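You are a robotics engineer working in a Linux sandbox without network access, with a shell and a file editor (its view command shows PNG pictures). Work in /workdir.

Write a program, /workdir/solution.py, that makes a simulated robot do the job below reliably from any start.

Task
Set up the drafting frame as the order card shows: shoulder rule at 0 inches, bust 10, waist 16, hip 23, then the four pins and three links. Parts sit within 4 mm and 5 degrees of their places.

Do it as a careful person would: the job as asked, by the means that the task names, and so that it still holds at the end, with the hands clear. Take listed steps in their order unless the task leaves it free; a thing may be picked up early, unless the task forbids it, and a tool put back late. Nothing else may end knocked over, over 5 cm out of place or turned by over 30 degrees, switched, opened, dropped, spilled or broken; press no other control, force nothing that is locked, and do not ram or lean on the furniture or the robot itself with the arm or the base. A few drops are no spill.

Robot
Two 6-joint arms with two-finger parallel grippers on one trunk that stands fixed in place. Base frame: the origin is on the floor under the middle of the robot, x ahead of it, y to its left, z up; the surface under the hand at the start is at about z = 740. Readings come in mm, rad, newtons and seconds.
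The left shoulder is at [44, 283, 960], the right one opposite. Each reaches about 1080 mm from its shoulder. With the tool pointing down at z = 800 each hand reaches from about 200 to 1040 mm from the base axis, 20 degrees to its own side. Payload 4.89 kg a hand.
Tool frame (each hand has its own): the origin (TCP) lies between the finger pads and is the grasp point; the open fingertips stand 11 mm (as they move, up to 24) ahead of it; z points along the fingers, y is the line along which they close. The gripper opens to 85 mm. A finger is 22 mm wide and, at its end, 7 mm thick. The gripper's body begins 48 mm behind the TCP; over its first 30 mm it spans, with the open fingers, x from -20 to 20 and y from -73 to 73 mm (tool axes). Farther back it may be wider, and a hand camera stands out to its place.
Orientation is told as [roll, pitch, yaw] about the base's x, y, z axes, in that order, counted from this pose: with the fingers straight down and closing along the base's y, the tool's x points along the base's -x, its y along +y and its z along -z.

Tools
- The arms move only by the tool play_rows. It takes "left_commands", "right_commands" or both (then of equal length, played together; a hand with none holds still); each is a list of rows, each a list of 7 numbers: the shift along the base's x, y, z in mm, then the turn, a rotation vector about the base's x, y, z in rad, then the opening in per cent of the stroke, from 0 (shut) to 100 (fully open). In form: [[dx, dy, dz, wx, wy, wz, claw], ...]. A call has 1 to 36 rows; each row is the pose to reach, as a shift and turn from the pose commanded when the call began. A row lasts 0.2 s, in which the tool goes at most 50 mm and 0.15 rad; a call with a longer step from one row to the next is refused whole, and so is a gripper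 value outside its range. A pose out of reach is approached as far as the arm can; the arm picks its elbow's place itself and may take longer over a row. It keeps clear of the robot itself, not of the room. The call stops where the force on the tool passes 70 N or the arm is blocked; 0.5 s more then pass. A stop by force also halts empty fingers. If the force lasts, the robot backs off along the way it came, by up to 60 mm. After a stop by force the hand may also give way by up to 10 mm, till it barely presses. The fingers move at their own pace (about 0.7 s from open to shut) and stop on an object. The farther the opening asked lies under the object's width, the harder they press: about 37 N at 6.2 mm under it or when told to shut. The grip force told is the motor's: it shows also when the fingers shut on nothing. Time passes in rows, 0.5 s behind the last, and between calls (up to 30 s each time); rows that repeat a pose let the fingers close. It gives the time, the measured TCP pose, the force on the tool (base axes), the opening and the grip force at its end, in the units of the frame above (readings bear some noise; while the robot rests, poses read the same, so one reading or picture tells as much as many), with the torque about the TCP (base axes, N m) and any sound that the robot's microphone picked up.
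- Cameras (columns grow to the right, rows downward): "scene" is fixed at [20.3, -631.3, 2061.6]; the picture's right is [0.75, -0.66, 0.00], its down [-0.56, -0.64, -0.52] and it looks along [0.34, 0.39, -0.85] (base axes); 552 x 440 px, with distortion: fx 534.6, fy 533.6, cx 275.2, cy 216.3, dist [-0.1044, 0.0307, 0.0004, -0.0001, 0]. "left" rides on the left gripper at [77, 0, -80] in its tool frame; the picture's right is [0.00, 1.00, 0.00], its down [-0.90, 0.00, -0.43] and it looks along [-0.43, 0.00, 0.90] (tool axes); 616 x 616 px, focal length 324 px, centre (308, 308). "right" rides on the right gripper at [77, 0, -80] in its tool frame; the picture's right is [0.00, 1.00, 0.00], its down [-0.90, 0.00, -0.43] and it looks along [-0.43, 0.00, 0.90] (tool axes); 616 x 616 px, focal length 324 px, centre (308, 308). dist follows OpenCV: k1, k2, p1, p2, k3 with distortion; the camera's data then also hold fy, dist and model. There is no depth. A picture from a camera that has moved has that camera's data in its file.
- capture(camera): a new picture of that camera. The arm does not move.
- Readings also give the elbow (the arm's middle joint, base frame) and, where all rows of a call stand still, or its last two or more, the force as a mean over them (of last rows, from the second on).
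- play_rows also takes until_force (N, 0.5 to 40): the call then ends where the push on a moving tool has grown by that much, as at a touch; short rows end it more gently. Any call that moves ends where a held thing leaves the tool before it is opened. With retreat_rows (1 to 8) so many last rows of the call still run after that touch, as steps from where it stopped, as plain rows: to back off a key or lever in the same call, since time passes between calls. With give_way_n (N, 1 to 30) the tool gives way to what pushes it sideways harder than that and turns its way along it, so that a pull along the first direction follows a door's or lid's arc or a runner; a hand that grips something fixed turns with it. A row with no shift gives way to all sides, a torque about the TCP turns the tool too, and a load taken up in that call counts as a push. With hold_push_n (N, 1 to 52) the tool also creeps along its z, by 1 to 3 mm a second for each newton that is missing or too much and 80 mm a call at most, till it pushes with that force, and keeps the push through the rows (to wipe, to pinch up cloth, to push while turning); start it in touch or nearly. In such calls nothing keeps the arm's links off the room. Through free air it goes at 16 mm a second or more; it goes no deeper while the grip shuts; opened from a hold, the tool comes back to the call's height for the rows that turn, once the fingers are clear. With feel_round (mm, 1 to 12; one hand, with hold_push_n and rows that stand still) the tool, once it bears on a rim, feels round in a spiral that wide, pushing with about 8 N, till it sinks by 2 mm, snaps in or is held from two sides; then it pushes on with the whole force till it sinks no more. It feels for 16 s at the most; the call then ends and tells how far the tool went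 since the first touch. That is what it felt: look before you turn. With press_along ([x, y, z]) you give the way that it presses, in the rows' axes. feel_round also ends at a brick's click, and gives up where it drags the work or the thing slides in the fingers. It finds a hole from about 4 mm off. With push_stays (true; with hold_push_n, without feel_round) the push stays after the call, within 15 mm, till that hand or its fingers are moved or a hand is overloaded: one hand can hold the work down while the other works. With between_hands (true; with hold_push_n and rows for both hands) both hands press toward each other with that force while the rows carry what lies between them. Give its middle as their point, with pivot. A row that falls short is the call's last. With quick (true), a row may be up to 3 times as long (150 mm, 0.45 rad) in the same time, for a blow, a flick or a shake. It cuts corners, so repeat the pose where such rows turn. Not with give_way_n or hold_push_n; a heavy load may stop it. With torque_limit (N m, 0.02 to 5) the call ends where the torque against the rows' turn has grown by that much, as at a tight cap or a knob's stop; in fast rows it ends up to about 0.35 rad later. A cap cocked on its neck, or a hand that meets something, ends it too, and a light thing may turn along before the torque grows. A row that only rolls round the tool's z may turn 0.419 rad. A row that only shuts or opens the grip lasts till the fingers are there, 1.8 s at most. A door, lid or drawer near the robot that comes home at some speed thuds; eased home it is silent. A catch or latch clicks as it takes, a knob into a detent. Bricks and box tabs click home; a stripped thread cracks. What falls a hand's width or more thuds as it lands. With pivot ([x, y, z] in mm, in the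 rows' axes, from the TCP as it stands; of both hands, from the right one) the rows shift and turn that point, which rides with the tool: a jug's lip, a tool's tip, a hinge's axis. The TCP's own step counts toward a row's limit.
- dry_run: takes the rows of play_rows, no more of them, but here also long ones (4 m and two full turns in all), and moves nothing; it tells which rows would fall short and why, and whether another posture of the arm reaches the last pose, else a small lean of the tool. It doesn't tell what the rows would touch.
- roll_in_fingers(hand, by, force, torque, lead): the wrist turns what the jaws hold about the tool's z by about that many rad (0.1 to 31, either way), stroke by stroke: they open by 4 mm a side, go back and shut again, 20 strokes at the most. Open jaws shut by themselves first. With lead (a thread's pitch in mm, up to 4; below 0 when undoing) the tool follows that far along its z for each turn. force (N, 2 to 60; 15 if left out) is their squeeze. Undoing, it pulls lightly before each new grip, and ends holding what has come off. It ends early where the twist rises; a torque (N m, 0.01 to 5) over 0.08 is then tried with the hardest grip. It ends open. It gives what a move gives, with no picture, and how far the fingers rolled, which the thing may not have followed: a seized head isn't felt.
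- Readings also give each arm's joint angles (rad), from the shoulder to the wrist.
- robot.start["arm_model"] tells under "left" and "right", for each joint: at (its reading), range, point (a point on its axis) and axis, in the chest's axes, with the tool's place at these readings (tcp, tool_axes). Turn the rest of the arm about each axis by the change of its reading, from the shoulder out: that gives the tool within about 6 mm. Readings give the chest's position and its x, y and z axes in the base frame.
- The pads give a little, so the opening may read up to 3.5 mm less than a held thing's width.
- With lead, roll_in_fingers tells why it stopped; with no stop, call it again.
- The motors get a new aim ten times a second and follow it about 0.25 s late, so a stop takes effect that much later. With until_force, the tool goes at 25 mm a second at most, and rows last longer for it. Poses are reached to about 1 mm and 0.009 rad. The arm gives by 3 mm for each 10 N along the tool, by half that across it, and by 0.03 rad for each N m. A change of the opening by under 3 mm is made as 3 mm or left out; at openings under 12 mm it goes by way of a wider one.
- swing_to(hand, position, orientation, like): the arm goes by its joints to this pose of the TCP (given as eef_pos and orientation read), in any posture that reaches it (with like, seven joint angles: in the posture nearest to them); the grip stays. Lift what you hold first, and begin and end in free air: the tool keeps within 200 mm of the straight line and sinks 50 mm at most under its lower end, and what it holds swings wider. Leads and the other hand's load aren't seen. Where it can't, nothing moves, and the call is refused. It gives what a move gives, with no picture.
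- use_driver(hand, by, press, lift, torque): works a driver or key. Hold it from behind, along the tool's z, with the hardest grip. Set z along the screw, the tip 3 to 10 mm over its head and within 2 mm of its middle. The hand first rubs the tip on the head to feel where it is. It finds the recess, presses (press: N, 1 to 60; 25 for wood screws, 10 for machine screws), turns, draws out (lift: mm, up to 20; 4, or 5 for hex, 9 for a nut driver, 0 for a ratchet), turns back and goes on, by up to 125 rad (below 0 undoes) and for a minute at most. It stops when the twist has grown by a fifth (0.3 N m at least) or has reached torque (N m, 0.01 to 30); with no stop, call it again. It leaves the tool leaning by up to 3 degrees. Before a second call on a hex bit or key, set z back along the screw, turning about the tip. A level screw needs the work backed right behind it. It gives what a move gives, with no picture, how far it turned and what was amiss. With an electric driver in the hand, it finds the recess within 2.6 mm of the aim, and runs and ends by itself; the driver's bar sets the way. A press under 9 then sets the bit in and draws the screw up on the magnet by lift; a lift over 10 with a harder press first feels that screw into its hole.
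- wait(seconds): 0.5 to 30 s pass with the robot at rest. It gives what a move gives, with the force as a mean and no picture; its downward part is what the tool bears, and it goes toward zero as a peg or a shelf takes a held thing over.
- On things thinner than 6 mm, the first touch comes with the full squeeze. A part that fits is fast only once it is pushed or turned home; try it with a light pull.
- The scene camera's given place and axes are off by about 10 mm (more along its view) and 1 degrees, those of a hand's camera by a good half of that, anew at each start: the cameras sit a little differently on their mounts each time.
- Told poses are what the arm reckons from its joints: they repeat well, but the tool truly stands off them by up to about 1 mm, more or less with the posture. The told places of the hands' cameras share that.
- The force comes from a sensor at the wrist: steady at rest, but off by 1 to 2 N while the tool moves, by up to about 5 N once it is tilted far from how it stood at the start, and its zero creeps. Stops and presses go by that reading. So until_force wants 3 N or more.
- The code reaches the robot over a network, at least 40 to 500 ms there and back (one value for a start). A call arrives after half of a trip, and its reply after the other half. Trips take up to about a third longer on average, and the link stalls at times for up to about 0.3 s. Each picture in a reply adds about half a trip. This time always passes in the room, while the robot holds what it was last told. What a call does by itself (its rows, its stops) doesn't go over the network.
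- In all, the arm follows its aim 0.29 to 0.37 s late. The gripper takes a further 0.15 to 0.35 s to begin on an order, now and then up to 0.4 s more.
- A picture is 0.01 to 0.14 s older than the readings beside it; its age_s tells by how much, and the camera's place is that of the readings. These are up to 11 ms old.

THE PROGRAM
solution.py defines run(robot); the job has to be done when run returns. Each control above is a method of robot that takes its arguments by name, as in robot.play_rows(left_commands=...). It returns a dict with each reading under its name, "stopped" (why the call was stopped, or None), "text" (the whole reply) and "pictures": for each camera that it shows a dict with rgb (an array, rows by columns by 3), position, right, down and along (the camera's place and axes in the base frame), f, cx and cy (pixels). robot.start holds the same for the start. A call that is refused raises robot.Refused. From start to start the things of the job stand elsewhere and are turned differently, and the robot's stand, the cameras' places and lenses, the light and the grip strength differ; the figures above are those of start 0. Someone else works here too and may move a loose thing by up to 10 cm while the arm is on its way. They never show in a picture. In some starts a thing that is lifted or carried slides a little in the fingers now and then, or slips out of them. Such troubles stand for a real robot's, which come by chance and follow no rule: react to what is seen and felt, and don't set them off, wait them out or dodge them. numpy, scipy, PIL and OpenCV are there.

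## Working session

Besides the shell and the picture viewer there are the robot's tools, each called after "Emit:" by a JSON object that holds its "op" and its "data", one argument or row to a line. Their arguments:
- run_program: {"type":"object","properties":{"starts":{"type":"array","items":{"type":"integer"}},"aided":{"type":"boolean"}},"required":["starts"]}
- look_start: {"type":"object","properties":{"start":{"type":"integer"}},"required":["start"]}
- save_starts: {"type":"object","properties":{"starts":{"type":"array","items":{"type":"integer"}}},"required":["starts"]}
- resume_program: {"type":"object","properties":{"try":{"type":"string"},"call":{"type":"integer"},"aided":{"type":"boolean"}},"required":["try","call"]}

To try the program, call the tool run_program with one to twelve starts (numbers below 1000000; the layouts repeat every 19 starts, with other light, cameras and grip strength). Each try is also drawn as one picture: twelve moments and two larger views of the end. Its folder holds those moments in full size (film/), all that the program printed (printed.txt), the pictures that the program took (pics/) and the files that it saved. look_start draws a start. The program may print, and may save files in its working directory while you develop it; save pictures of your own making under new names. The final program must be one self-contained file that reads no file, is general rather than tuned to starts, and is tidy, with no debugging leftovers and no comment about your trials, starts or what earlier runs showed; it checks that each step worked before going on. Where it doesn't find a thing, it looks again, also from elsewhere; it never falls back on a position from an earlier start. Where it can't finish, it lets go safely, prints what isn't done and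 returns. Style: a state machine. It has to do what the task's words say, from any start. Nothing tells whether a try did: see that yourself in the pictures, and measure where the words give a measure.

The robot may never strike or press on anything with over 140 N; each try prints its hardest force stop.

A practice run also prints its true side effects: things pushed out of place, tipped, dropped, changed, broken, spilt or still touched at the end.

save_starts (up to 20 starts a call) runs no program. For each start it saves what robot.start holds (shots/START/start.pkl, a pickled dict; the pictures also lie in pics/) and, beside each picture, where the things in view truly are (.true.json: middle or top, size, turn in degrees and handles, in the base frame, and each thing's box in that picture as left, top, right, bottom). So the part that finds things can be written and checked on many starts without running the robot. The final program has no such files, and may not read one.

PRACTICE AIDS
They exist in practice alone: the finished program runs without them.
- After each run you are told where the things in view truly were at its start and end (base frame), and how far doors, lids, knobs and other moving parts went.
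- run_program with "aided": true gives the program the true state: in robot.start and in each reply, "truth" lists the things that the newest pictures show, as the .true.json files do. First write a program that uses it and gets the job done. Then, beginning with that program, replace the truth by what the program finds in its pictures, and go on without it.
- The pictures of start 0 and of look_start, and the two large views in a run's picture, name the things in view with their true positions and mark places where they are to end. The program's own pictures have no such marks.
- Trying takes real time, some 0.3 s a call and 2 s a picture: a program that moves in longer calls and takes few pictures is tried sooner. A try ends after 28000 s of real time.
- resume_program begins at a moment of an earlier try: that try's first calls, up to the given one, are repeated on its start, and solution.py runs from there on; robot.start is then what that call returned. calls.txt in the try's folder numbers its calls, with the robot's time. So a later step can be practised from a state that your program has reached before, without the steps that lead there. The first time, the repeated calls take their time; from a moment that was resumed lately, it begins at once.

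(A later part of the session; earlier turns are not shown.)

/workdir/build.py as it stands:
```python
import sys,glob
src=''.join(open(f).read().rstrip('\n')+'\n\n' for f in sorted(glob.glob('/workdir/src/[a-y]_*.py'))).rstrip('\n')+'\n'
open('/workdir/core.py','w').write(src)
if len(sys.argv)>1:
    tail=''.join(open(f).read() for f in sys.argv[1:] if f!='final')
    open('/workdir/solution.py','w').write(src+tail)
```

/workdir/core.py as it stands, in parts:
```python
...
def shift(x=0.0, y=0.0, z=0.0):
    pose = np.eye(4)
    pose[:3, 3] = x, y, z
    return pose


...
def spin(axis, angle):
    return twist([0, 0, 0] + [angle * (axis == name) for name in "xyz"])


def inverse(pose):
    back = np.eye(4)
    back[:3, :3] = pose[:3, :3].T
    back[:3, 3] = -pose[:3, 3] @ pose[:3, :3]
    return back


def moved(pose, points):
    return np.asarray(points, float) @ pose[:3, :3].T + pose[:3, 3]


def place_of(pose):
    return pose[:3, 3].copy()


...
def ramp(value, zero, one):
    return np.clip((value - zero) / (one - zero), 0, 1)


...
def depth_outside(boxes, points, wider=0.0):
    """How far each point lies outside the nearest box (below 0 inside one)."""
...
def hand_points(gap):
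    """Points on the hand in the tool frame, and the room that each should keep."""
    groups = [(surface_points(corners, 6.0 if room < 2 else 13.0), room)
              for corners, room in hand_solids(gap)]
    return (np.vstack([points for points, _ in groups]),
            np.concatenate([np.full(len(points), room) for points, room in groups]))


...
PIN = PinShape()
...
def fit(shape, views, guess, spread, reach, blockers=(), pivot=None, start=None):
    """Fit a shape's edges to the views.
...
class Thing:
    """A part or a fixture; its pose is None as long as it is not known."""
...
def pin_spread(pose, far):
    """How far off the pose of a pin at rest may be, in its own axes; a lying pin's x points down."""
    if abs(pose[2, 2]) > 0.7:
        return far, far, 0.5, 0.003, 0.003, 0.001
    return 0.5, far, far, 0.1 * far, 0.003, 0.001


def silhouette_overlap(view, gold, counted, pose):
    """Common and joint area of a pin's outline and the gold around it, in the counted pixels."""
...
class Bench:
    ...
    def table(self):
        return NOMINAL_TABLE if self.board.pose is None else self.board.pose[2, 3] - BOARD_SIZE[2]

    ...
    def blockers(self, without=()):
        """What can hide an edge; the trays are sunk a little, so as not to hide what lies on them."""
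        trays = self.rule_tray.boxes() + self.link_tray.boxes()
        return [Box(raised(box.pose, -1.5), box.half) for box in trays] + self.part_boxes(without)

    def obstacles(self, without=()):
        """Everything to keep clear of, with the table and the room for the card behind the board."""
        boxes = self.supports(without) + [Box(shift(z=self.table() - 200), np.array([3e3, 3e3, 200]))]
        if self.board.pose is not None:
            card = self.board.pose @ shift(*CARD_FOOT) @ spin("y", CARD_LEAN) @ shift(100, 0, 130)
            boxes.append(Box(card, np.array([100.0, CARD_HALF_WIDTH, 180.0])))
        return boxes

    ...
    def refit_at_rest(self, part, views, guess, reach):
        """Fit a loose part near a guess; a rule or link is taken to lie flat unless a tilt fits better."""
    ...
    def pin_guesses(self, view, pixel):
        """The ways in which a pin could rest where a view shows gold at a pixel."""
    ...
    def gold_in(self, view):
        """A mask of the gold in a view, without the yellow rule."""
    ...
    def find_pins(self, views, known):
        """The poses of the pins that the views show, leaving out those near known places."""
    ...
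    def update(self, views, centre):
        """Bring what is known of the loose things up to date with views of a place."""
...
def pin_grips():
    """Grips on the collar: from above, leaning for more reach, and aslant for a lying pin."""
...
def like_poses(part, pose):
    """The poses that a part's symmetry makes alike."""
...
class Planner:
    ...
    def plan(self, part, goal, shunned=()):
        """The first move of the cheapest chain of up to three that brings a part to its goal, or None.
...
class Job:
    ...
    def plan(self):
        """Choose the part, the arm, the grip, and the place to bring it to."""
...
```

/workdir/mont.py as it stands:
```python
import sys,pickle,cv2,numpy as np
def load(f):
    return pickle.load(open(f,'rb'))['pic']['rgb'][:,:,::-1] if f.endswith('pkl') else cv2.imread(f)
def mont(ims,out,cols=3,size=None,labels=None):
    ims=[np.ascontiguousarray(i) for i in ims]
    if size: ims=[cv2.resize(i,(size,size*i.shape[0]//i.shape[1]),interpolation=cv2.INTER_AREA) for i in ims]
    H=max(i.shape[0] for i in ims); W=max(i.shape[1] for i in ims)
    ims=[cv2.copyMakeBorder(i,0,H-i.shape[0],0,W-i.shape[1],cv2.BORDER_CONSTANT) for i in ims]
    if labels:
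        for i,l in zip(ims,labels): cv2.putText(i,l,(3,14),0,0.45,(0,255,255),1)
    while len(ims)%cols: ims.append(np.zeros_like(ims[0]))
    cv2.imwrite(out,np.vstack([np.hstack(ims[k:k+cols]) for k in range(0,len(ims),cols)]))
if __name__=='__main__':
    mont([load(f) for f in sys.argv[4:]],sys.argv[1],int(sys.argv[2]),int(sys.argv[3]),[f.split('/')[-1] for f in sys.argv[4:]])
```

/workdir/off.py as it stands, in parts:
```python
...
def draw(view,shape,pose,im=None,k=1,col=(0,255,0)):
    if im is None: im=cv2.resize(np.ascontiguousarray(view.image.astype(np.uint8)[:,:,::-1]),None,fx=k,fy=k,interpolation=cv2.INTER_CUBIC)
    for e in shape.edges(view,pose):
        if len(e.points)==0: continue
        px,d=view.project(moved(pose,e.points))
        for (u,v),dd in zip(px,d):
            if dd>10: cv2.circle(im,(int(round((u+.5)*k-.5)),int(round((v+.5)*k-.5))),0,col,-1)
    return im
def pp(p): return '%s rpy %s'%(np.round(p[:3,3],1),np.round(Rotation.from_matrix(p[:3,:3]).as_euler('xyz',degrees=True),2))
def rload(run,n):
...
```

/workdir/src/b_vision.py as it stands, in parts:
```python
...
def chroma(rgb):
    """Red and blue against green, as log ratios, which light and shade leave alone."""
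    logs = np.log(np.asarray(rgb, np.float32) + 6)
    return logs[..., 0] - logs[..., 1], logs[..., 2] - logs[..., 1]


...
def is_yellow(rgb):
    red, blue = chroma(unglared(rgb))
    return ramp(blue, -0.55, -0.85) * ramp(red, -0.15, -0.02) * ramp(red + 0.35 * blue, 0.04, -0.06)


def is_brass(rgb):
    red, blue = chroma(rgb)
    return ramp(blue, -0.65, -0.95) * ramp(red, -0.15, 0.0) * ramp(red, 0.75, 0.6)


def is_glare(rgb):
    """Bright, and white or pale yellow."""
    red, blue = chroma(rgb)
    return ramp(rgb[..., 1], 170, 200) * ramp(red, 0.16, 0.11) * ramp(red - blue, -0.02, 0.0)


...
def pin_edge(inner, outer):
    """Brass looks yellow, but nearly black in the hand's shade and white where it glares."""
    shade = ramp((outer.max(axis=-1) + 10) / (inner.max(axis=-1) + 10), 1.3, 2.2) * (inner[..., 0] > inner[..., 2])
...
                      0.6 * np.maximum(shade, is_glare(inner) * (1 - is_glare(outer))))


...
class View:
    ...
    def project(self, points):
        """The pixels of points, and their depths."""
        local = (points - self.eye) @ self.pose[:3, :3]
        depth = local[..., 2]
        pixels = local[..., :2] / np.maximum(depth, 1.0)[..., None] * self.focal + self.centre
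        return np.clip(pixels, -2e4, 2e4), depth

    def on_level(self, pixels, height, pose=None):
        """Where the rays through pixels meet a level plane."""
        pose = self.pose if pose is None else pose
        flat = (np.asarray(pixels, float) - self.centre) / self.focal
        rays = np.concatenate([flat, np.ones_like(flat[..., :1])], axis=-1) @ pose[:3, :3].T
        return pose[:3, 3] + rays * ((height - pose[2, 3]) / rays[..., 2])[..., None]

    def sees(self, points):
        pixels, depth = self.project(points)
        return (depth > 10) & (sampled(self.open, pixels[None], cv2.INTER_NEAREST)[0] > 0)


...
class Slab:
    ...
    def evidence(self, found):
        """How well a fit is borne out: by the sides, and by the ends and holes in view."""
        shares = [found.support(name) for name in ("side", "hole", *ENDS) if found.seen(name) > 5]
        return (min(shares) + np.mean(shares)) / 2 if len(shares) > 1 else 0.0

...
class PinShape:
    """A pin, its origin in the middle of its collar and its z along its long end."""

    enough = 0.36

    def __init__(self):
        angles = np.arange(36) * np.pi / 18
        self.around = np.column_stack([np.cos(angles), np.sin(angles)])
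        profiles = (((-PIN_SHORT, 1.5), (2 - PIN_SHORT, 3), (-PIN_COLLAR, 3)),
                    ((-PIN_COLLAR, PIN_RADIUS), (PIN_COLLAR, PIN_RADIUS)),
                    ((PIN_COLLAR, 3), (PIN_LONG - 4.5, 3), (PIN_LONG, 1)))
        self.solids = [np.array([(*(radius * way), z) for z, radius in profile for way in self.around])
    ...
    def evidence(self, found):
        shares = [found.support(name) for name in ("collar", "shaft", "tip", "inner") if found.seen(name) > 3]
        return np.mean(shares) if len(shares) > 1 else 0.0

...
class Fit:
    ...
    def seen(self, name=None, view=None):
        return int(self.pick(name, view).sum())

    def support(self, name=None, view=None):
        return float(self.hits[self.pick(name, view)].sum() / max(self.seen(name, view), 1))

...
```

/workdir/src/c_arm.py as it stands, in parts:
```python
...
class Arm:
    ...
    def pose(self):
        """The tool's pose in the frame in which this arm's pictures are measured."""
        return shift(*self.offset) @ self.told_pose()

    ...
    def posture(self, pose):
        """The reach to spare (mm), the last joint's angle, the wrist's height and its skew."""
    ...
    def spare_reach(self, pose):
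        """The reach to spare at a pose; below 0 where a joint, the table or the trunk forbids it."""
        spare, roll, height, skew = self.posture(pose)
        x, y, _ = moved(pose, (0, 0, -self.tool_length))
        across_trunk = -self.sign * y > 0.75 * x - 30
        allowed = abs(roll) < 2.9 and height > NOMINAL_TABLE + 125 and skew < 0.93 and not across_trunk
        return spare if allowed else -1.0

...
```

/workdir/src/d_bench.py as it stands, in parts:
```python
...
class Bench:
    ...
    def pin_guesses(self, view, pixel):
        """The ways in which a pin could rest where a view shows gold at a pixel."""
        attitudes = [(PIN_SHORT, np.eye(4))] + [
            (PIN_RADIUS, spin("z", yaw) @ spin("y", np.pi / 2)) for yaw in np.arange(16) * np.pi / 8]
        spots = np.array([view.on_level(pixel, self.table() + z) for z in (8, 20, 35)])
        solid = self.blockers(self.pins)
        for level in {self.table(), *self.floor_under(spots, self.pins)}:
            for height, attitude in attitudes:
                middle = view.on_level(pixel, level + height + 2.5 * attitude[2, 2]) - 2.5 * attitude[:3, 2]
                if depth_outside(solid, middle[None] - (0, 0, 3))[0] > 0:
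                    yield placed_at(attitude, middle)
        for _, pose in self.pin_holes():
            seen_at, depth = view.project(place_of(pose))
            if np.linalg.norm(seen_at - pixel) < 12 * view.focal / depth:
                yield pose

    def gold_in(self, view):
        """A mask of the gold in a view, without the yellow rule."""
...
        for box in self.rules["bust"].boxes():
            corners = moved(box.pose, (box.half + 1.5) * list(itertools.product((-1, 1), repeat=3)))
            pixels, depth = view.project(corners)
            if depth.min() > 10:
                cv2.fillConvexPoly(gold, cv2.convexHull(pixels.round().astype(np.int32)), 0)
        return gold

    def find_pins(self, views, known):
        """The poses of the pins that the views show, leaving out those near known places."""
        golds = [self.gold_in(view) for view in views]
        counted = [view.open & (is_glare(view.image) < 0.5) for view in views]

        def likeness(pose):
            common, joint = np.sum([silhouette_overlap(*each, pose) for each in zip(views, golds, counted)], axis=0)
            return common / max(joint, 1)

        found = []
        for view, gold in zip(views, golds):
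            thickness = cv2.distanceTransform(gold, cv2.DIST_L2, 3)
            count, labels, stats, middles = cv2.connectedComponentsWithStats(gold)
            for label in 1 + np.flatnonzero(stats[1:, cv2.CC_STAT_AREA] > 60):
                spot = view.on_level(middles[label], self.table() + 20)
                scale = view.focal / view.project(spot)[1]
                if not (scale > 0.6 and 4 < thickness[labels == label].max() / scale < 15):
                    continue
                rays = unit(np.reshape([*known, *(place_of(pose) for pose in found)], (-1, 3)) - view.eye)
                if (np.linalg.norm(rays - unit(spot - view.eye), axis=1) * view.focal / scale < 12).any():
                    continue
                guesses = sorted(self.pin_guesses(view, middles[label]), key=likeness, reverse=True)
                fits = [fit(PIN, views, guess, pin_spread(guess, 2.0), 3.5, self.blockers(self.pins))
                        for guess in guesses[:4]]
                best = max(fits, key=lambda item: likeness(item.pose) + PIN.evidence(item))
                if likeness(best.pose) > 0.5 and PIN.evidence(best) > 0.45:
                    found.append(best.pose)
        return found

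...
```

```bash
cd /workdir && cat > t12.py <<'EOF'
from off import *
import sys
def fs(F): return ' '.join('%s:%d/%.2f' % (n, F.seen(n), F.support(n)) for n in np.unique(F.names))
vs=[rload(sys.argv[1],int(n)) for n in sys.argv[2:4]]; B=vs[0].B; B.pins=[p for p in B.pins if p.placed]
golds=[B.gold_in(v) for v in vs]; counted=[v.open&(is_glare(v.image)<.5) for v in vs]
def likeness(pose):
    common, joint = np.sum([silhouette_overlap(*each, pose) for each in zip(vs, golds, counted)], axis=0)
    return common / max(joint, 1)
ims=[]
for v,gold in zip(vs,golds):
    thickness = cv2.distanceTransform(gold, cv2.DIST_L2, 3)
    count, labels, stats, middles = cv2.connectedComponentsWithStats(gold)
    for label in 1 + np.flatnonzero(stats[1:, cv2.CC_STAT_AREA] > 60):
        spot = v.on_level(middles[label], B.table() + 20); scale = v.focal / v.project(spot)[1]
        th=thickness[labels == label].max() / scale
        print(spot,scale,th)
        if th<3 or th>15: continue
        guesses = sorted(B.pin_guesses(v, middles[label]), key=likeness, reverse=True)
        fits = [fit(PIN, vs, guess, pin_spread(guess, 2.0), 3.5, B.blockers(B.pins)) for guess in guesses[:4]]
        for F in fits: print('   ',pp(F.pose),'%.2f %.2f'%(likeness(F.pose),PIN.evidence(F)),fs(F))
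        F=max(fits, key=lambda item: likeness(item.pose) + PIN.evidence(item))
        for w,g in zip(vs,golds):
            k=6; im=draw(w,PIN,F.pose,k=k,col=(255,0,0)); c=(w.project(moved(F.pose,[0,0,7]))[0]*k)
            ims.append(cv2.getRectSubPix(im,(380,380),(float(c[0]),float(c[1]))))
            ims.append(cv2.getRectSubPix(cv2.resize(np.dstack([g*255,g*255,255*(w.open&(is_glare(w.image)<.5)).astype(np.uint8)]),None,fx=k,fy=k),(380,380),(float(c[0]),float(c[1]))))
mont(ims,'tmp/m.png',4)
EOF
python3 t12.py 007_start1 67 68
```

```text
[ 620.9  -533.83  760.98] 1.1335280238833043 6.740018513447998
    [ 623.2 -533.4  748.8] rpy [ -1.8   90.   -89.07] 0.53 0.38 collar:48/0.31 inner:34/0.68 shaft:49/0.47 tip:23/0.04
    [ 623.8 -532.   748.3] rpy [  2.22  90.   -75.71] 0.55 0.45 collar:47/0.53 inner:38/0.63 shaft:48/0.54 tip:23/0.09
    [ 621.1 -533.7  755.5] rpy [ 0.01 -0.   -0.  ] 0.36 0.34 collar:58/0.21 inner:46/0.48 shaft:2/0.00
    [ 624.  -541.   749.1] rpy [-1.47 90.   90.65] 0.34 0.23 collar:48/0.10 inner:33/0.33 shaft:49/0.43 tip:22/0.05
[ 621.66 -534.18  760.98] 1.2885663031928682 2.2234013123249583
[ 629.01 -554.35  760.98] 1.2796152277169632 2.8864926419610386
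[ 630.04 -534.23  760.98] 1.2768118908173747 2.9918267214737124
```

View /workdir/tmp/m.png

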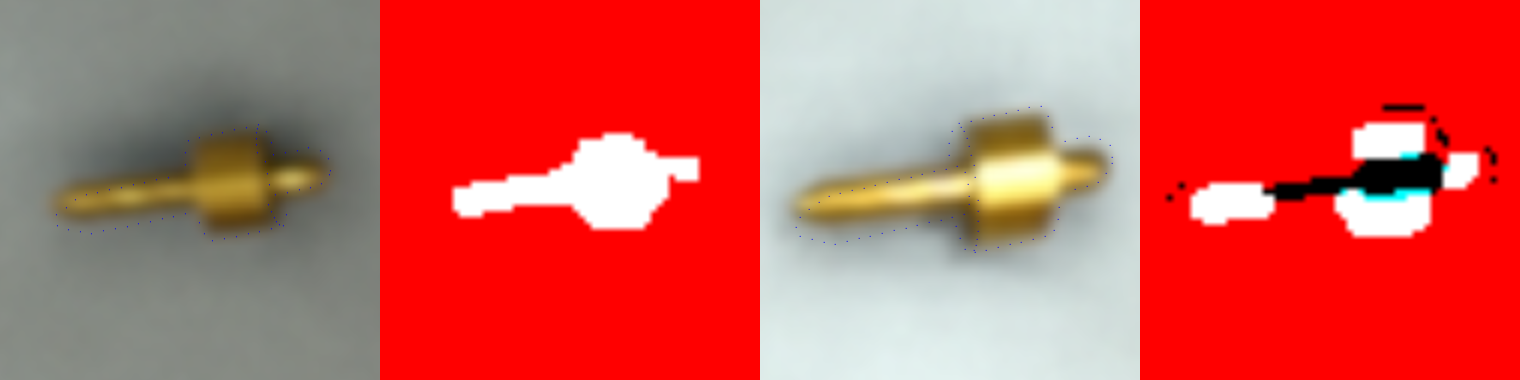

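```bash
cd /workdir && cat > t13.py <<'EOF'
# pin benchmark over saved runs
from off import *
import sys,re
def fs(F): return ' '.join('%s:%d/%.2f' % (n, F.seen(n), F.support(n)) for n in np.unique(F.names))
def tru(v): return [t for t in v.d['truth'] or [] if 'width pin' in t['name']]
def err(v,p):
    c=moved(p,(0,0,7)); T=tru(v)
    if not T: return np.full(3,99.)
    return min((c-t['centre'] for t in T),key=np.linalg.norm)
runs=sorted(glob.glob('runs/'+(sys.argv[1] if len(sys.argv)>1 else '00[67]')+'*'))
for run in runs:
    txt=open(run+'/printed.txt').read(); A=[];H=[]
    for f in sorted(glob.glob(run+'/v*.pkl')):
        d=pickle.load(open(f,'rb')); n=int(f[-7:-4])
        if d['part']!='pin': continue
        if d['state']=='APPROACH':
            v=rload(run,n); pin=min([p for p in v.B.pins if p.pose is not None],key=lambda p:np.linalg.norm(place_of(p.pose)-moved(d['tool'],(0,0,65))))
            F=v.B.refit_at_rest(pin,[v],pin.pose,5); A.append('%d:%.2f%s'%(n,PIN.evidence(F),'L' if abs(pin.pose[2,2])<.5 else ''))
        if d['state'] in('ALIGN','LOWER') and d['held'] is not None:
            v=rload(run,n); g=d['tool']@d['held']
            F=fit(PIN,[v],g,(1,.5,1,.005,.005,.005),3,v.B.blockers([])); H.append(PIN.evidence(F))
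    print(run,'approach',' '.join(A)); print('   held',np.round(np.percentile(H,(0,25,50,100)),2) if H else '')
    out=[]
    for m in list(re.finditer(r'\[view (\d+) \w+\]\n   \[view (\d+) \w+\]\n    update',txt))[:12]:
        vs=[rload(run,int(n)) for n in m.groups()]
        B=vs[0].B; B.pins=[p for p in B.pins if p.placed]; known=[place_of(p.pose) for p in B.pins]
        ps=B.find_pins(vs,known)
        want=[t for t in tru(vs[1]) if all(np.linalg.norm(t['centre']-k)>15 for k in known) and any(v.sees(np.array([t['centre']]))[0] and np.linalg.norm(v.eye-t['centre'])<420 for v in vs)]
        out.append('%s:%d/%d(%s)'%(m.group(1),len(ps),len(want),','.join('%.0f'%np.linalg.norm(err(vs[1],p)) for p in ps)))
    print('   find',' '.join(out))
EOF
time python3 t13.py
```

```text
runs/006_start0 approach 46:0.91 52:0.93 58:0.78 64:0.43L 71:0.98 82:0.80L 90:0.76
   held [0.52 0.79 0.83 0.94]
   find 18:0/0() 44:4/4(2,1,2,8) 69:1/1(2) 80:1/1(1) 88:1/1(2) 102:0/0()
runs/007_start1 approach 46:0.93 56:0.97 61:0.80 66:0.49L 79:0.46L 86:0.30L 93:0.47L 98:0.47L 103:0.47L 108:0.52L 114:0.98
   held [0.77 0.8  0.83 0.96]
   find 18:0/0() 37:0/0() 44:4/4(6,1,6,1) 67:0/1() 69:1/1(1) 71:0/1() 73:1/1(1) 75:0/1() 77:1/1(1) 80:1/1(1) 82:0/1() 84:1/1(1)
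runs/007_start2 approach 44:0.93 48:0.95 54:0.94 60:0.78L 65:0.94
   held [0.78 0.82 0.89 0.98]
   find 18:0/0() 42:4/4(1,1,1,7) 46:1/1(0) 71:1/1(1) 73:1/1(1) 75:1/1(0) 77:1/1(0) 79:1/1(0) 81:1/1(1) 83:1/1(0) 85:1/1(2) 87:1/1(1)
runs/007_start3 approach 49:0.89 55:0.99 61:0.83L 64:0.85L 70:0.74
   held [0.71 0.78 0.86 0.98]
   find 18:0/0() 47:4/3(95,6,1,1) 62:1/2(1) 76:1/1(1) 78:1/1(1) 80:1/1(1) 82:1/1(1) 84:1/1(1) 86:1/1(0) 88:1/1(1) 90:1/1(1) 92:1/1(1)
runs/007_start9 approach 55:0.95 61:0.80 67:0.81 73:0.83 79:0.89
   held [0.81 0.85 0.88 0.96]
   find 18:0/0() 44:0/0() 53:4/4(7,6,1,1)
real	0m11.842s
user	0m11.856s
sys	0m0.214s
```

```bash
cd /workdir && cat > t14.py <<'EOF'
from off import *
import sys
for run,n in (('006',44),('007_start1',44),('007_start2',42),('007_start3',47),('007_start9',53)):
    vs=[rload(run,n),rload(run,n+1)]; B=vs[0].B; B.pins=[]
    B.update(vs,moved(B.board.pose,(-20,-490,0)))
    print(run,[ (t['centre'],t['tilt']) for t in vs[1].d['truth'] if 'width pin' in t['name']])
    print('    ',[(np.round(moved(p.pose,(0,0,7)),1).tolist(),round(p.pose[2,2])) for p in B.pins])
EOF
python3 t14.py
```

```text
006 [([435.0, -492.0, 761.0], 0), ([520.0, -547.0, 748.0], 90), ([574.0, -510.0, 761.0], 0), ([660.0, -471.0, 768.0], 0)]
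     [([436.0, -492.3, 762.6], 1), ([520.4, -547.3, 749.2], 0), ([574.6, -510.1, 762.6], 1), ([660.9, -471.0, 769.6], 1)]
007_start1 [([528.0, -456.0, 768.0], 0), ([625.0, -539.0, 748.0], 90), ([802.0, -574.0, 761.0], 0), ([708.0, -454.0, 768.0], 0)]
     [([528.4, -456.4, 769.3], 1), ([624.4, -538.7, 748.9], 0), ([708.1, -453.6, 769.4], 1), ([801.7, -574.0, 762.4], 1)]
007_start2 [([410.0, -461.0, 748.0], 90), ([554.0, -510.0, 761.0], 0), ([624.0, -511.0, 761.0], 0), ([666.0, -465.0, 768.0], 0)]
     [([409.6, -460.6, 748.2], 0), ([553.4, -509.2, 761.2], 1), ([623.4, -511.0, 761.5], 1), ([665.6, -464.3, 768.5], 1)]
007_start3 [([640.0, -521.0, 768.0], 0), ([733.0, -591.0, 761.0], 0), ([814.0, -587.0, 748.0], 90)]
     [([577.0, -589.7, 748.3], 0), ([640.3, -520.1, 768.1], 1), ([732.7, -590.6, 760.9], 1), ([814.4, -586.2, 748.3], 0)]
007_start9 [([630.0, -521.0, 768.0], 0), ([690.0, -521.0, 768.0], 0), ([761.0, -561.0, 761.0], 0), ([899.0, -560.0, 761.0], 0)]
     [([630.9, -520.5, 768.2], 1), ([690.5, -520.5, 768.0], 1), ([761.6, -559.7, 760.7], 1), ([898.8, -558.8, 761.3], 1)]
```

```bash
cd /workdir && cat > sub.py <<'EOF'
def sub(p,pairs):
    s=open('/workdir/src/'+p).read()
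    for a,b in pairs:
        assert s.count(a)==1,(p,a,s.count(a))
        s=s.replace(a,b)
    open('/workdir/src/'+p,'w').write(s)
EOF
python3 - <<'EOF'
from sub import sub
sub('b_vision.py',[
('''    return ramp(blue, -0.65, -0.95) * ramp(red, -0.15, 0.0) * ramp(red, 0.75, 0.6)
''','''    return np.maximum(ramp(blue, -0.65, -0.95) * ramp(red, -0.15, 0.0) * ramp(red, 0.75, 0.6), is_yellow(rgb))
'''),
('''    return np.maximum(is_brass(inner) * (1 - 0.7 * is_brass(outer)),
                      0.6 * np.maximum(shade, is_glare(inner) * (1 - is_glare(outer))))
''','''    yellower = ramp(chroma(outer)[1] - chroma(inner)[1], 0.2, 0.5) * (inner[..., 0] > inner[..., 1])
    glare = is_glare(inner) * (1 - is_glare(outer))
    return np.maximum(is_brass(inner), 0.6 * np.max([shade, yellower, glare], axis=0)) * (1 - 0.7 * is_brass(outer))
'''),
])
sub('d_bench.py',[
("for yaw in np.arange(16) * np.pi / 8]","for yaw in np.arange(32) * np.pi / 16]"),
('''        gold = cv2.dilate((is_brass(view.image) > 0.4).astype(np.uint8), np.ones((3, 3), np.uint8)) & view.open
''','''        gold = cv2.dilate((is_brass(view.image) > 0.4).astype(np.uint8), np.ones((7, 7), np.uint8))
        gold = cv2.erode(gold, np.ones((5, 5), np.uint8)) & view.open
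'''),
("PIN.evidence(best) > 0.45","PIN.evidence(best) > PIN.enough"),
])
EOF
sed -i 's/        ps=B.find_pins(vs,known)/        if B.link_tray.pose is None and vs[0].eye[1]<0: B.find_tray(B.link_tray,vs,moved(B.board.pose,(-20,-490,0)))\n        ps=B.find_pins(vs,known)/' t13.py
python3 build.py; python3 t13.py; python3 t12.py 007_start1 67 68
```

```text
runs/006_start0 approach 46:0.91 52:0.96 58:0.80 64:0.57L 71:0.98 82:0.85L 90:0.76
   held [0.57 0.79 0.82 0.96]
   find 18:0/0() 44:4/4(2,1,2,2) 69:1/1(2) 80:1/1(2) 88:1/1(2) 102:0/0()
runs/007_start1 approach 46:0.93 56:0.98 61:0.91 66:0.72L 79:0.72L 86:0.63L 93:0.62L 98:0.79L 103:0.59L 108:0.69L 114:0.98
   held [0.78 0.8  0.85 0.96]
   find 18:0/0() 37:0/0() 44:4/4(1,1,2,1) 67:1/1(1) 69:1/1(1) 71:1/1(1) 73:1/1(1) 75:1/1(1) 77:1/1(1) 80:1/1(1) 82:1/1(1) 84:1/1(1)
runs/007_start2 approach 44:0.93 48:0.95 54:0.99 60:0.84L 65:0.99
   held [0.78 0.82 0.89 0.99]
   find 18:0/0() 42:4/4(1,1,1,1) 46:1/1(0) 71:1/1(0) 73:1/1(1) 75:1/1(0) 77:1/1(0) 79:1/1(0) 81:1/1(0) 83:1/1(0) 85:1/1(1) 87:1/1(1)
runs/007_start3 approach 49:0.89 55:0.99 61:0.92L 64:0.90L 70:0.79
   held [0.76 0.8  0.86 0.98]
   find 18:0/0() 47:4/3(95,1,1,1) 62:2/2(1,1) 76:1/1(1) 78:1/1(1) 80:1/1(1) 82:1/1(1) 84:1/1(1) 86:1/1(1) 88:1/1(1) 90:1/1(1) 92:1/1(1)
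runs/007_start9 approach 55:0.94 61:0.85 67:0.86 73:0.96 79:0.95
   held [0.8  0.85 0.88 0.96]
   find 18:0/0() 44:0/0() 53:4/4(1,1,2,1)
[ 621.09 -534.46  760.98] 1.1333430845695442 6.741118351983723
    [ 623.8 -532.6  748.6] rpy [  1.04  89.99 -81.71] 0.80 0.72 collar:46/0.70 inner:36/0.53 shaft:46/0.74 tip:24/0.92
    [ 623.5 -533.2  748.8] rpy [179.35  89.99  91.95] 0.70 0.54 collar:48/0.54 inner:34/0.68 shaft:49/0.53 tip:23/0.39
    [ 624.8 -539.7  748.9] rpy [-178.55   89.99  -81.37] 0.51 0.32 collar:47/0.26 inner:34/0.32 shaft:49/0.55 tip:21/0.14
    [ 623.7 -532.5  748.7] rpy [  5.34  89.99 -77.1 ] 0.80 0.76 collar:46/0.74 inner:36/0.58 shaft:46/0.76 tip:24/0.96
[ 626.87 -539.21  760.98] 1.281575619025412 7.155879117003993
    [ 623.8 -532.6  748.6] rpy [  0.98  89.99 -81.79] 0.80 0.73 collar:46/0.72 inner:36/0.53 shaft:46/0.74 tip:24/0.92
    [ 623.8 -532.6  748.6] rpy [ -3.37  89.99 -86.18] 0.80 0.72 collar:46/0.72 inner:37/0.54 shaft:45/0.71 tip:24/0.92
    [ 624.8 -539.7  748.8] rpy [-178.54   89.99  -81.19] 0.51 0.33 collar:47/0.26 inner:34/0.29 shaft:49/0.57 tip:21/0.19
    [ 623.7 -532.2  748.4] rpy [  4.82  89.99 -76.87] 0.79 0.68 collar:47/0.81 inner:36/0.58 shaft:46/0.57 tip:24/0.75
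```

View /workdir/tmp/m.png

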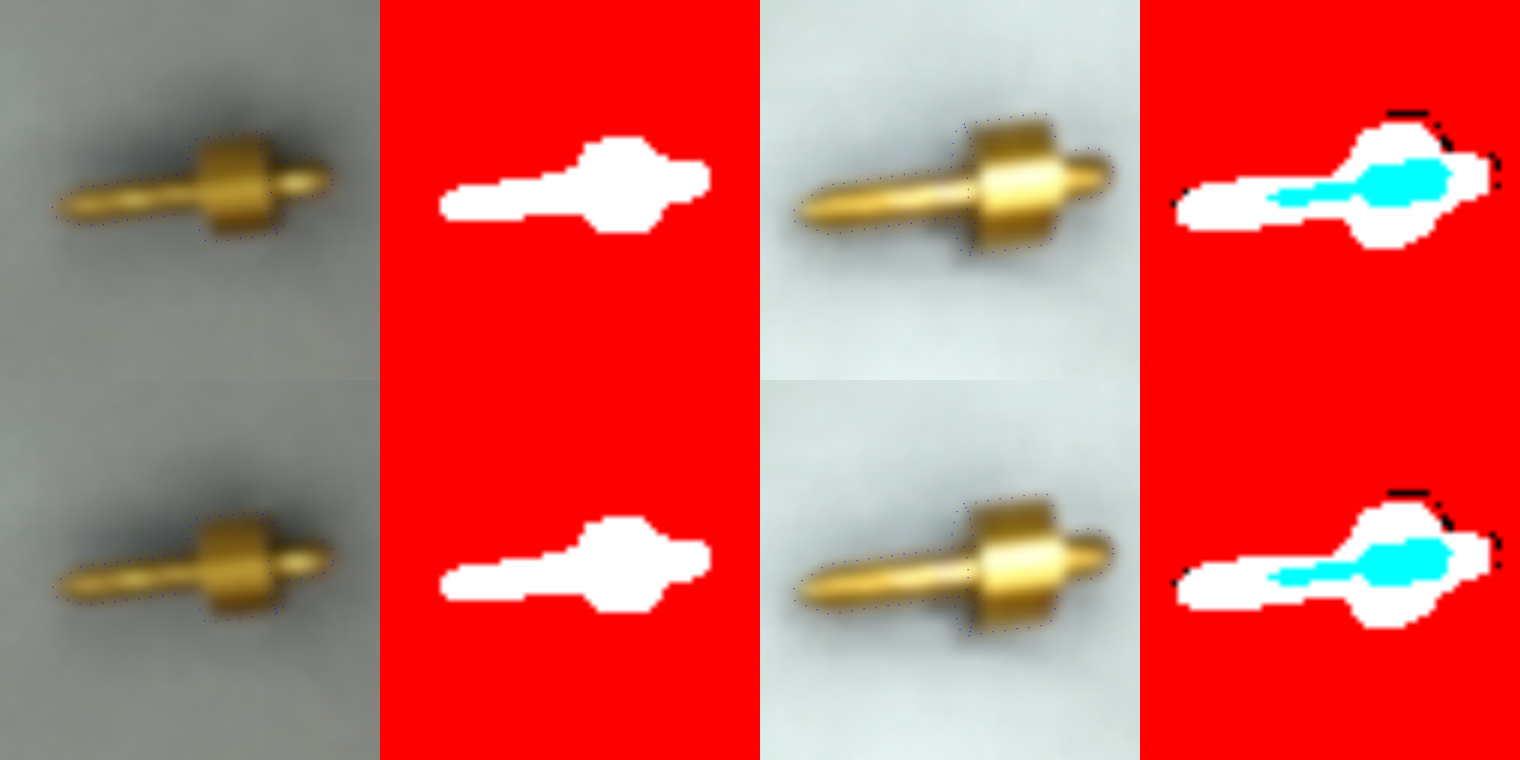

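```bash
cd /workdir && sed -i 's/enough = 0.36/enough = 0.42/' src/b_vision.py && python3 build.py && cat > t15.py <<'EOF'
# planner on the true layouts
from off import *
import sys
class R: pass
def scene(n):
    r=R(); r.start=pickle.load(open('shots/%d/start.pkl'%n,'rb')); J=Job(r); B=J.bench
    T=json.load(open('shots/%d/pics/000_scene.true.json'%n)); T=T if isinstance(T,list) else T['things']
    for t in T:
        c=np.array(t['centre'],float); y=np.radians(t['yaw']); nm=t['name']
        if nm=='drafting board': B.board.pose=shift(*c)@spin('z',y+np.pi/2)
        elif nm=='rule board': B.rule_tray.pose=shift(*c)@spin('z',y+np.pi/2)
        elif nm=='link board': B.link_tray.pose=shift(*c)@spin('z',y+np.pi/2)
        elif nm.endswith('rule'): B.rules[nm.split()[1]].pose=shift(*c)@spin('z',y+np.pi/2)
        elif nm.endswith('link'): B.links[nm.split()[0]].pose=shift(*c)@shift(z=.5)@spin('z',y)
        elif 'pin' in nm:
            p=shift(*c)@(spin('z',y-np.pi/2)@spin('y',np.pi/2) if t['tilt']>45 else shift(z=.5))@shift(z=-7)
            B.pins.append(Thing('pin','pin',PIN,p))
    return J
def chain(J,part,goal):
    out=[]
    for k in range(4):
        t=time.time(); m=J.planner.plan(part,goal)
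        if m is None: out.append('NONE'); break
        g=m.grip
        out.append('%s%.1f(%s%.0fs)'%(m.arm.side[0],m.cost,'' if g.for_fitting else 'w%d,'%g.width,time.time()-t))
        part.pose=m.place
        if m.site is goal: break
    return '>'.join(out)
if __name__=='__main__':
  for n in map(int,sys.argv[1:]):
    J=scene(n); B=J.bench; out=[]
    for s in J.steps:
        part=s.part or sorted([p for p in B.pins if not p.placed],key=lambda p:-abs(p.pose[2,2]))[0]
        out.append(s.name[:2]+s.kind[0]+':'+chain(J,part,s.site())); part.pose=s.site().pose; part.placed=True
    print(n,len(B.pins),' '.join(out),flush=True)
EOF
(python3 t15.py 0 1 2 3 4 5 6 7 8 9 > tmp/a.txt 2>&1 &  python3 t15.py 10 11 12 13 14 15 16 17 18 > tmp/b.txt 2>&1; wait); cat tmp/a.txt tmp/b.txt
```

```text
Traceback (most recent call last):
  File "/workdir/t15.py", line 31, in <module>
    J=scene(n); B=J.bench; out=[]
  File "/workdir/t15.py", line 6, in scene
    r=R(); r.start=pickle.load(open('shots/%d/start.pkl'%n,'rb')); J=Job(r); B=J.bench
                                                                     ~~~^^^
  File "/workdir/core.py", line 1521, in __init__
    self.troubles = (Mishap, robot.Refused, np.linalg.LinAlgError, cv2.error)
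                             ^^^^^^^^^^^^^
AttributeError: 'R' object has no attribute 'Refused'
Traceback (most recent call last):
  File "/workdir/t15.py", line 31, in <module>
    J=scene(n); B=J.bench; out=[]
  File "/workdir/t15.py", line 6, in scene
    r=R(); r.start=pickle.load(open('shots/%d/start.pkl'%n,'rb')); J=Job(r); B=J.bench
                                                                     ~~~^^^
  File "/workdir/core.py", line 1521, in __init__
    self.troubles = (Mishap, robot.Refused, np.linalg.LinAlgError, cv2.error)
                             ^^^^^^^^^^^^^
AttributeError: 'R' object has no attribute 'Refused'
```

```bash
cd /workdir && sed -i 's/^class R: pass/class R: Refused=KeyError/' t15.py; export OMP_NUM_THREADS=1; (python3 t15.py 0 1 2 3 4 5 6 7 8 9 > tmp/a.txt 2>&1 &  python3 t15.py 10 11 12 13 14 15 16 17 18 > tmp/b.txt 2>&1; wait); cat tmp/a.txt tmp/b.txt
```

```text
0 4 shr:l0.2(0s) bur:l0.6(0s) war:l0.5(0s) hir:l0.9(0s) shp:r4.8(1s) bup:r1.3(0s) wap:r0.4(0s) hip:r10.5(w16,2s)>r0.3(0s) lol:r1.5(0s) mel:r0.5(0s) shl:r0.5(0s)
1 4 shr:l0.2(0s) bur:l2.1(0s) war:l0.5(0s) hir:l0.9(0s) shp:l3.6(0s) bup:r1.7(0s) wap:r0.4(0s) hip:r10.9(w16,2s)>r0.3(0s) lol:l2.2(0s) mel:r1.5(0s) shl:r0.5(0s)
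2 4 shr:l0.2(0s) bur:l0.6(0s) war:l0.5(0s) hir:l0.9(0s) shp:r3.4(0s) bup:r0.8(0s) wap:r0.4(0s) hip:NONE lol:l1.7(0s) mel:r0.5(0s) shl:r0.5(0s)
3 4 shr:l0.2(0s) bur:l1.3(0s) war:l0.5(0s) hir:l7.3(0s)>r0.6(0s) shp:r4.0(0s) bup:r1.6(0s) wap:r11.1(w16,2s)>r0.5(0s) hip:r10.5(w16,1s)>r0.3(0s) lol:r7.0(0s)>l0.5(0s) mel:r0.5(0s) shl:r0.5(0s)
4 4 shr:l0.2(0s) bur:l0.6(0s) war:l0.5(0s) hir:l7.3(0s)>r0.6(0s) shp:r2.8(0s) bup:r0.8(0s) wap:r0.5(0s) hip:r0.3(0s) lol:r1.5(0s) mel:r0.5(0s) shl:r0.5(0s)
5 4 shr:l0.2(0s) bur:l0.6(0s) war:l0.5(0s) hir:l7.3(0s)>r0.6(0s) shp:r3.3(0s) bup:r1.5(0s) wap:r0.5(0s) hip:r0.3(0s) lol:r3.3(0s) mel:r0.5(0s) shl:r0.5(0s)
6 4 shr:l0.2(0s) bur:l0.6(0s) war:l0.6(0s) hir:l7.3(0s)>r0.6(0s) shp:r2.3(0s) bup:r0.6(0s) wap:r1.2(0s) hip:r0.3(0s) lol:r1.2(0s) mel:r0.4(0s) shl:r0.5(0s)
7 4 shr:l0.2(0s) bur:l0.6(0s) war:l0.5(0s) hir:l0.9(0s) shp:r4.6(1s) bup:r1.3(0s) wap:r2.2(0s) hip:r10.6(w16,2s)>r0.3(0s) lol:l3.0(0s) mel:r0.5(0s) shl:r0.5(0s)
8 4 shr:l0.2(0s) bur:l0.6(0s) war:l0.6(0s) hir:l7.3(0s)>r0.6(0s) shp:r2.4(0s) bup:r0.6(0s) wap:r0.4(0s) hip:r11.1(w16,2s)>r0.3(0s) lol:r0.9(0s) mel:r0.5(0s) shl:r0.5(0s)
9 4 shr:l0.2(0s) bur:l0.6(0s) war:l0.5(0s) hir:l7.3(0s)>r0.6(0s) shp:r7.1(2s)>l0.3(0s) bup:r2.4(0s) wap:r0.5(0s) hip:r0.6(0s) lol:r7.0(0s)>l0.5(0s) mel:r0.5(0s) shl:r1.5(0s)
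10 4 shr:l0.2(0s) bur:l0.6(0s) war:l0.5(0s) hir:l1.4(0s) shp:r3.6(0s) bup:r1.1(0s) wap:r11.3(w16,2s)>r0.2(0s) hip:r10.5(w16,2s)>r0.3(0s) lol:r2.9(0s) mel:r0.5(0s) shl:r0.5(0s)
11 4 shr:l0.2(0s) bur:l0.6(0s) war:l7.0(0s)>r0.4(0s) hir:l7.3(0s)>r0.6(0s) shp:r7.8(2s)>l1.3(0s) bup:r2.4(0s) wap:r0.4(0s) hip:r12.0(w16,2s)>r1.3(0s) lol:r8.4(0s)>l1.7(0s) mel:r0.9(0s) shl:r1.6(0s)
12 4 shr:l0.2(0s) bur:l1.3(0s) war:l0.5(0s) hir:l1.7(0s) shp:r6.8(2s)>l0.3(0s) bup:r1.8(0s) wap:r11.0(w16,2s)>r0.4(0s) hip:r10.9(w16,1s)>r0.3(0s) lol:r7.0(0s)>l0.5(0s) mel:r0.5(0s) shl:r1.0(0s)
13 4 shr:l0.2(0s) bur:l1.6(0s) war:l1.3(0s) hir:l7.3(0s)>r0.6(0s) shp:r3.3(0s) bup:r1.6(0s) wap:r0.4(0s) hip:r10.5(w16,2s)>r0.3(0s) lol:r4.7(0s) mel:r0.5(0s) shl:r0.5(0s)
14 4 shr:l0.2(0s) bur:l0.6(0s) war:l0.5(0s) hir:l0.9(0s) shp:r6.8(2s)>l0.3(0s) bup:r1.7(0s) wap:r11.1(w16,2s)>r0.5(0s) hip:r11.0(w16,2s)>r0.3(0s) lol:l2.6(0s) mel:r0.5(0s) shl:r0.5(0s)
15 4 shr:l0.2(0s) bur:l0.6(0s) war:l0.5(0s) hir:l1.3(0s) shp:r7.5(2s)>l0.3(0s) bup:r2.2(0s) wap:r0.4(0s) hip:r0.3(0s) lol:r7.1(0s)>l0.6(0s) mel:r0.5(0s) shl:r1.1(0s)
16 4 shr:l0.2(0s) bur:l0.6(0s) war:l0.5(0s) hir:l2.9(0s) shp:r7.3(2s)>l0.8(0s) bup:r3.0(0s) wap:r0.4(0s) hip:r11.2(w16,2s)>r0.4(0s) lol:r7.1(0s)>l0.6(0s) mel:r0.5(0s) shl:r1.9(0s)
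17 4 shr:l0.1(0s) bur:l0.6(0s) war:l1.3(0s) hir:l7.3(0s)>r0.6(0s) shp:r4.1(1s) bup:r1.6(0s) wap:r0.4(0s) hip:r10.5(w16,2s)>r0.3(0s) lol:r7.0(0s)>l0.5(0s) mel:r0.5(0s) shl:r0.5(0s)
18 4 shr:l0.2(0s) bur:l0.6(0s) war:l0.6(0s) hir:l7.3(0s)>r0.6(0s) shp:r2.7(0s) bup:r1.6(0s) wap:r0.5(0s) hip:r10.5(w16,1s)>r0.3(0s) lol:r1.7(0s) mel:r0.5(0s) shl:r0.5(0s)
```

```bash
cd /workdir && cat > t16.py <<'EOF'
from t15 import *
J=scene(2); B=J.bench
pin=[p for p in B.pins if abs(p.pose[2,2])<.5][0]
print(pp(pin.pose),pin.pose[:3,2],pp(B.link_tray.pose),[pp(l.pose) for l in B.links.values()], moved(inverse(B.link_tray.pose),place_of(pin.pose)))
boxes=B.obstacles([pin]); arm=J.arms['right']
for g in pin_grips():
    if g.for_fitting: continue
    for like in like_poses(pin,pin.pose):
        t=like@g.pose
        if t[2,2]>-.5: continue
        pts,room=hand_points(round(g.gap)); d=depth_outside(boxes,moved(t,pts),.7)-room
        print(g.width,g.gap,np.round(arm.posture(t),2),arm.spare_reach(t),round(d.min(),1),pts[d.argmin()])
EOF
python3 t16.py; python3 show.py 007_start2 2 616 71 72
```

```text
[ 417.  -461.1  748. ] rpy [-179.   90.    0.] [-1.    0.02  0.  ] [ 605. -398.  748.] rpy [0. 0. 1.] ['[ 603.  -320.   760.5] rpy [0. 0. 1.]', '[ 605.  -420.   760.5] rpy [0. 0. 1.]', '[ 604.  -370.   760.5] rpy [0. 0. 1.]'] [-189.07  -59.83    0.  ]
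16.0 32.0 [-158.44    0.72  939.23    0.36] -158.44468896277147 0.8 [11.  16.  23.3]
16.0 24.0 [-158.44    0.72  939.23    0.36] -158.44468896277147 0.5 [11.   12.   23.65]
16.0 32.0 [-157.98    0.72  939.97    0.35] -157.9843547079065 1.6 [11.  16.  23.3]
16.0 24.0 [-157.98    0.72  939.97    0.35] -157.9843547079065 1.3 [11.   12.   23.65]
16.0 32.0 [-157.52    0.71  940.7     0.35] -157.51696255333542 2.4 [11.  16.  23.3]
16.0 24.0 [-157.52    0.71  940.7     0.35] -157.51696255333542 2.1 [11.   12.   23.65]
16.0 32.0 [ -11.52   -2.66 1008.5     0.  ] -11.522037265968294 2.4 [-11.   16.   23.3]
16.0 24.0 [ -11.52   -2.66 1008.5     0.  ] -11.522037265968294 2.1 [-11.    12.    23.65]
16.0 32.0 [ -11.52    0.48 1008.5     0.  ] -11.522037265968294 2.4 [-11.   16.   23.3]
16.0 24.0 [ -11.52    0.48 1008.5     0.  ] -11.522037265968294 2.1 [-11.    12.    23.65]
43.0 53.0 [ -19.3    -1.08 1006.47    0.  ] -19.29737557626774 0.2 [11.   38.83  8.86]
43.0 53.0 [ -19.78   -1.1  1006.47    0.  ] -19.784312108369562 0.0 [11.   38.83  8.86]
43.0 53.0 [ -18.74   -1.07 1006.47    0.  ] -18.736128586391715 0.4 [11.   38.83  8.86]
43.0 53.0 [ -19.3     2.06 1006.47    0.  ] -19.29737557626774 0.2 [-11.   -38.83   8.86]
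43.0 53.0 [ -19.78    2.05 1006.47    0.  ] -19.784312108369562 0.0 [-11.   -38.83   8.86]
43.0 53.0 [ -18.74    2.07 1006.47    0.  ] -18.736128586391715 0.4 [-11.   -38.83   8.86]<sys>:0: UserWarning: Gimbal lock detected. Setting third angle to zero since it is not possible to uniquely determine all angles.
```

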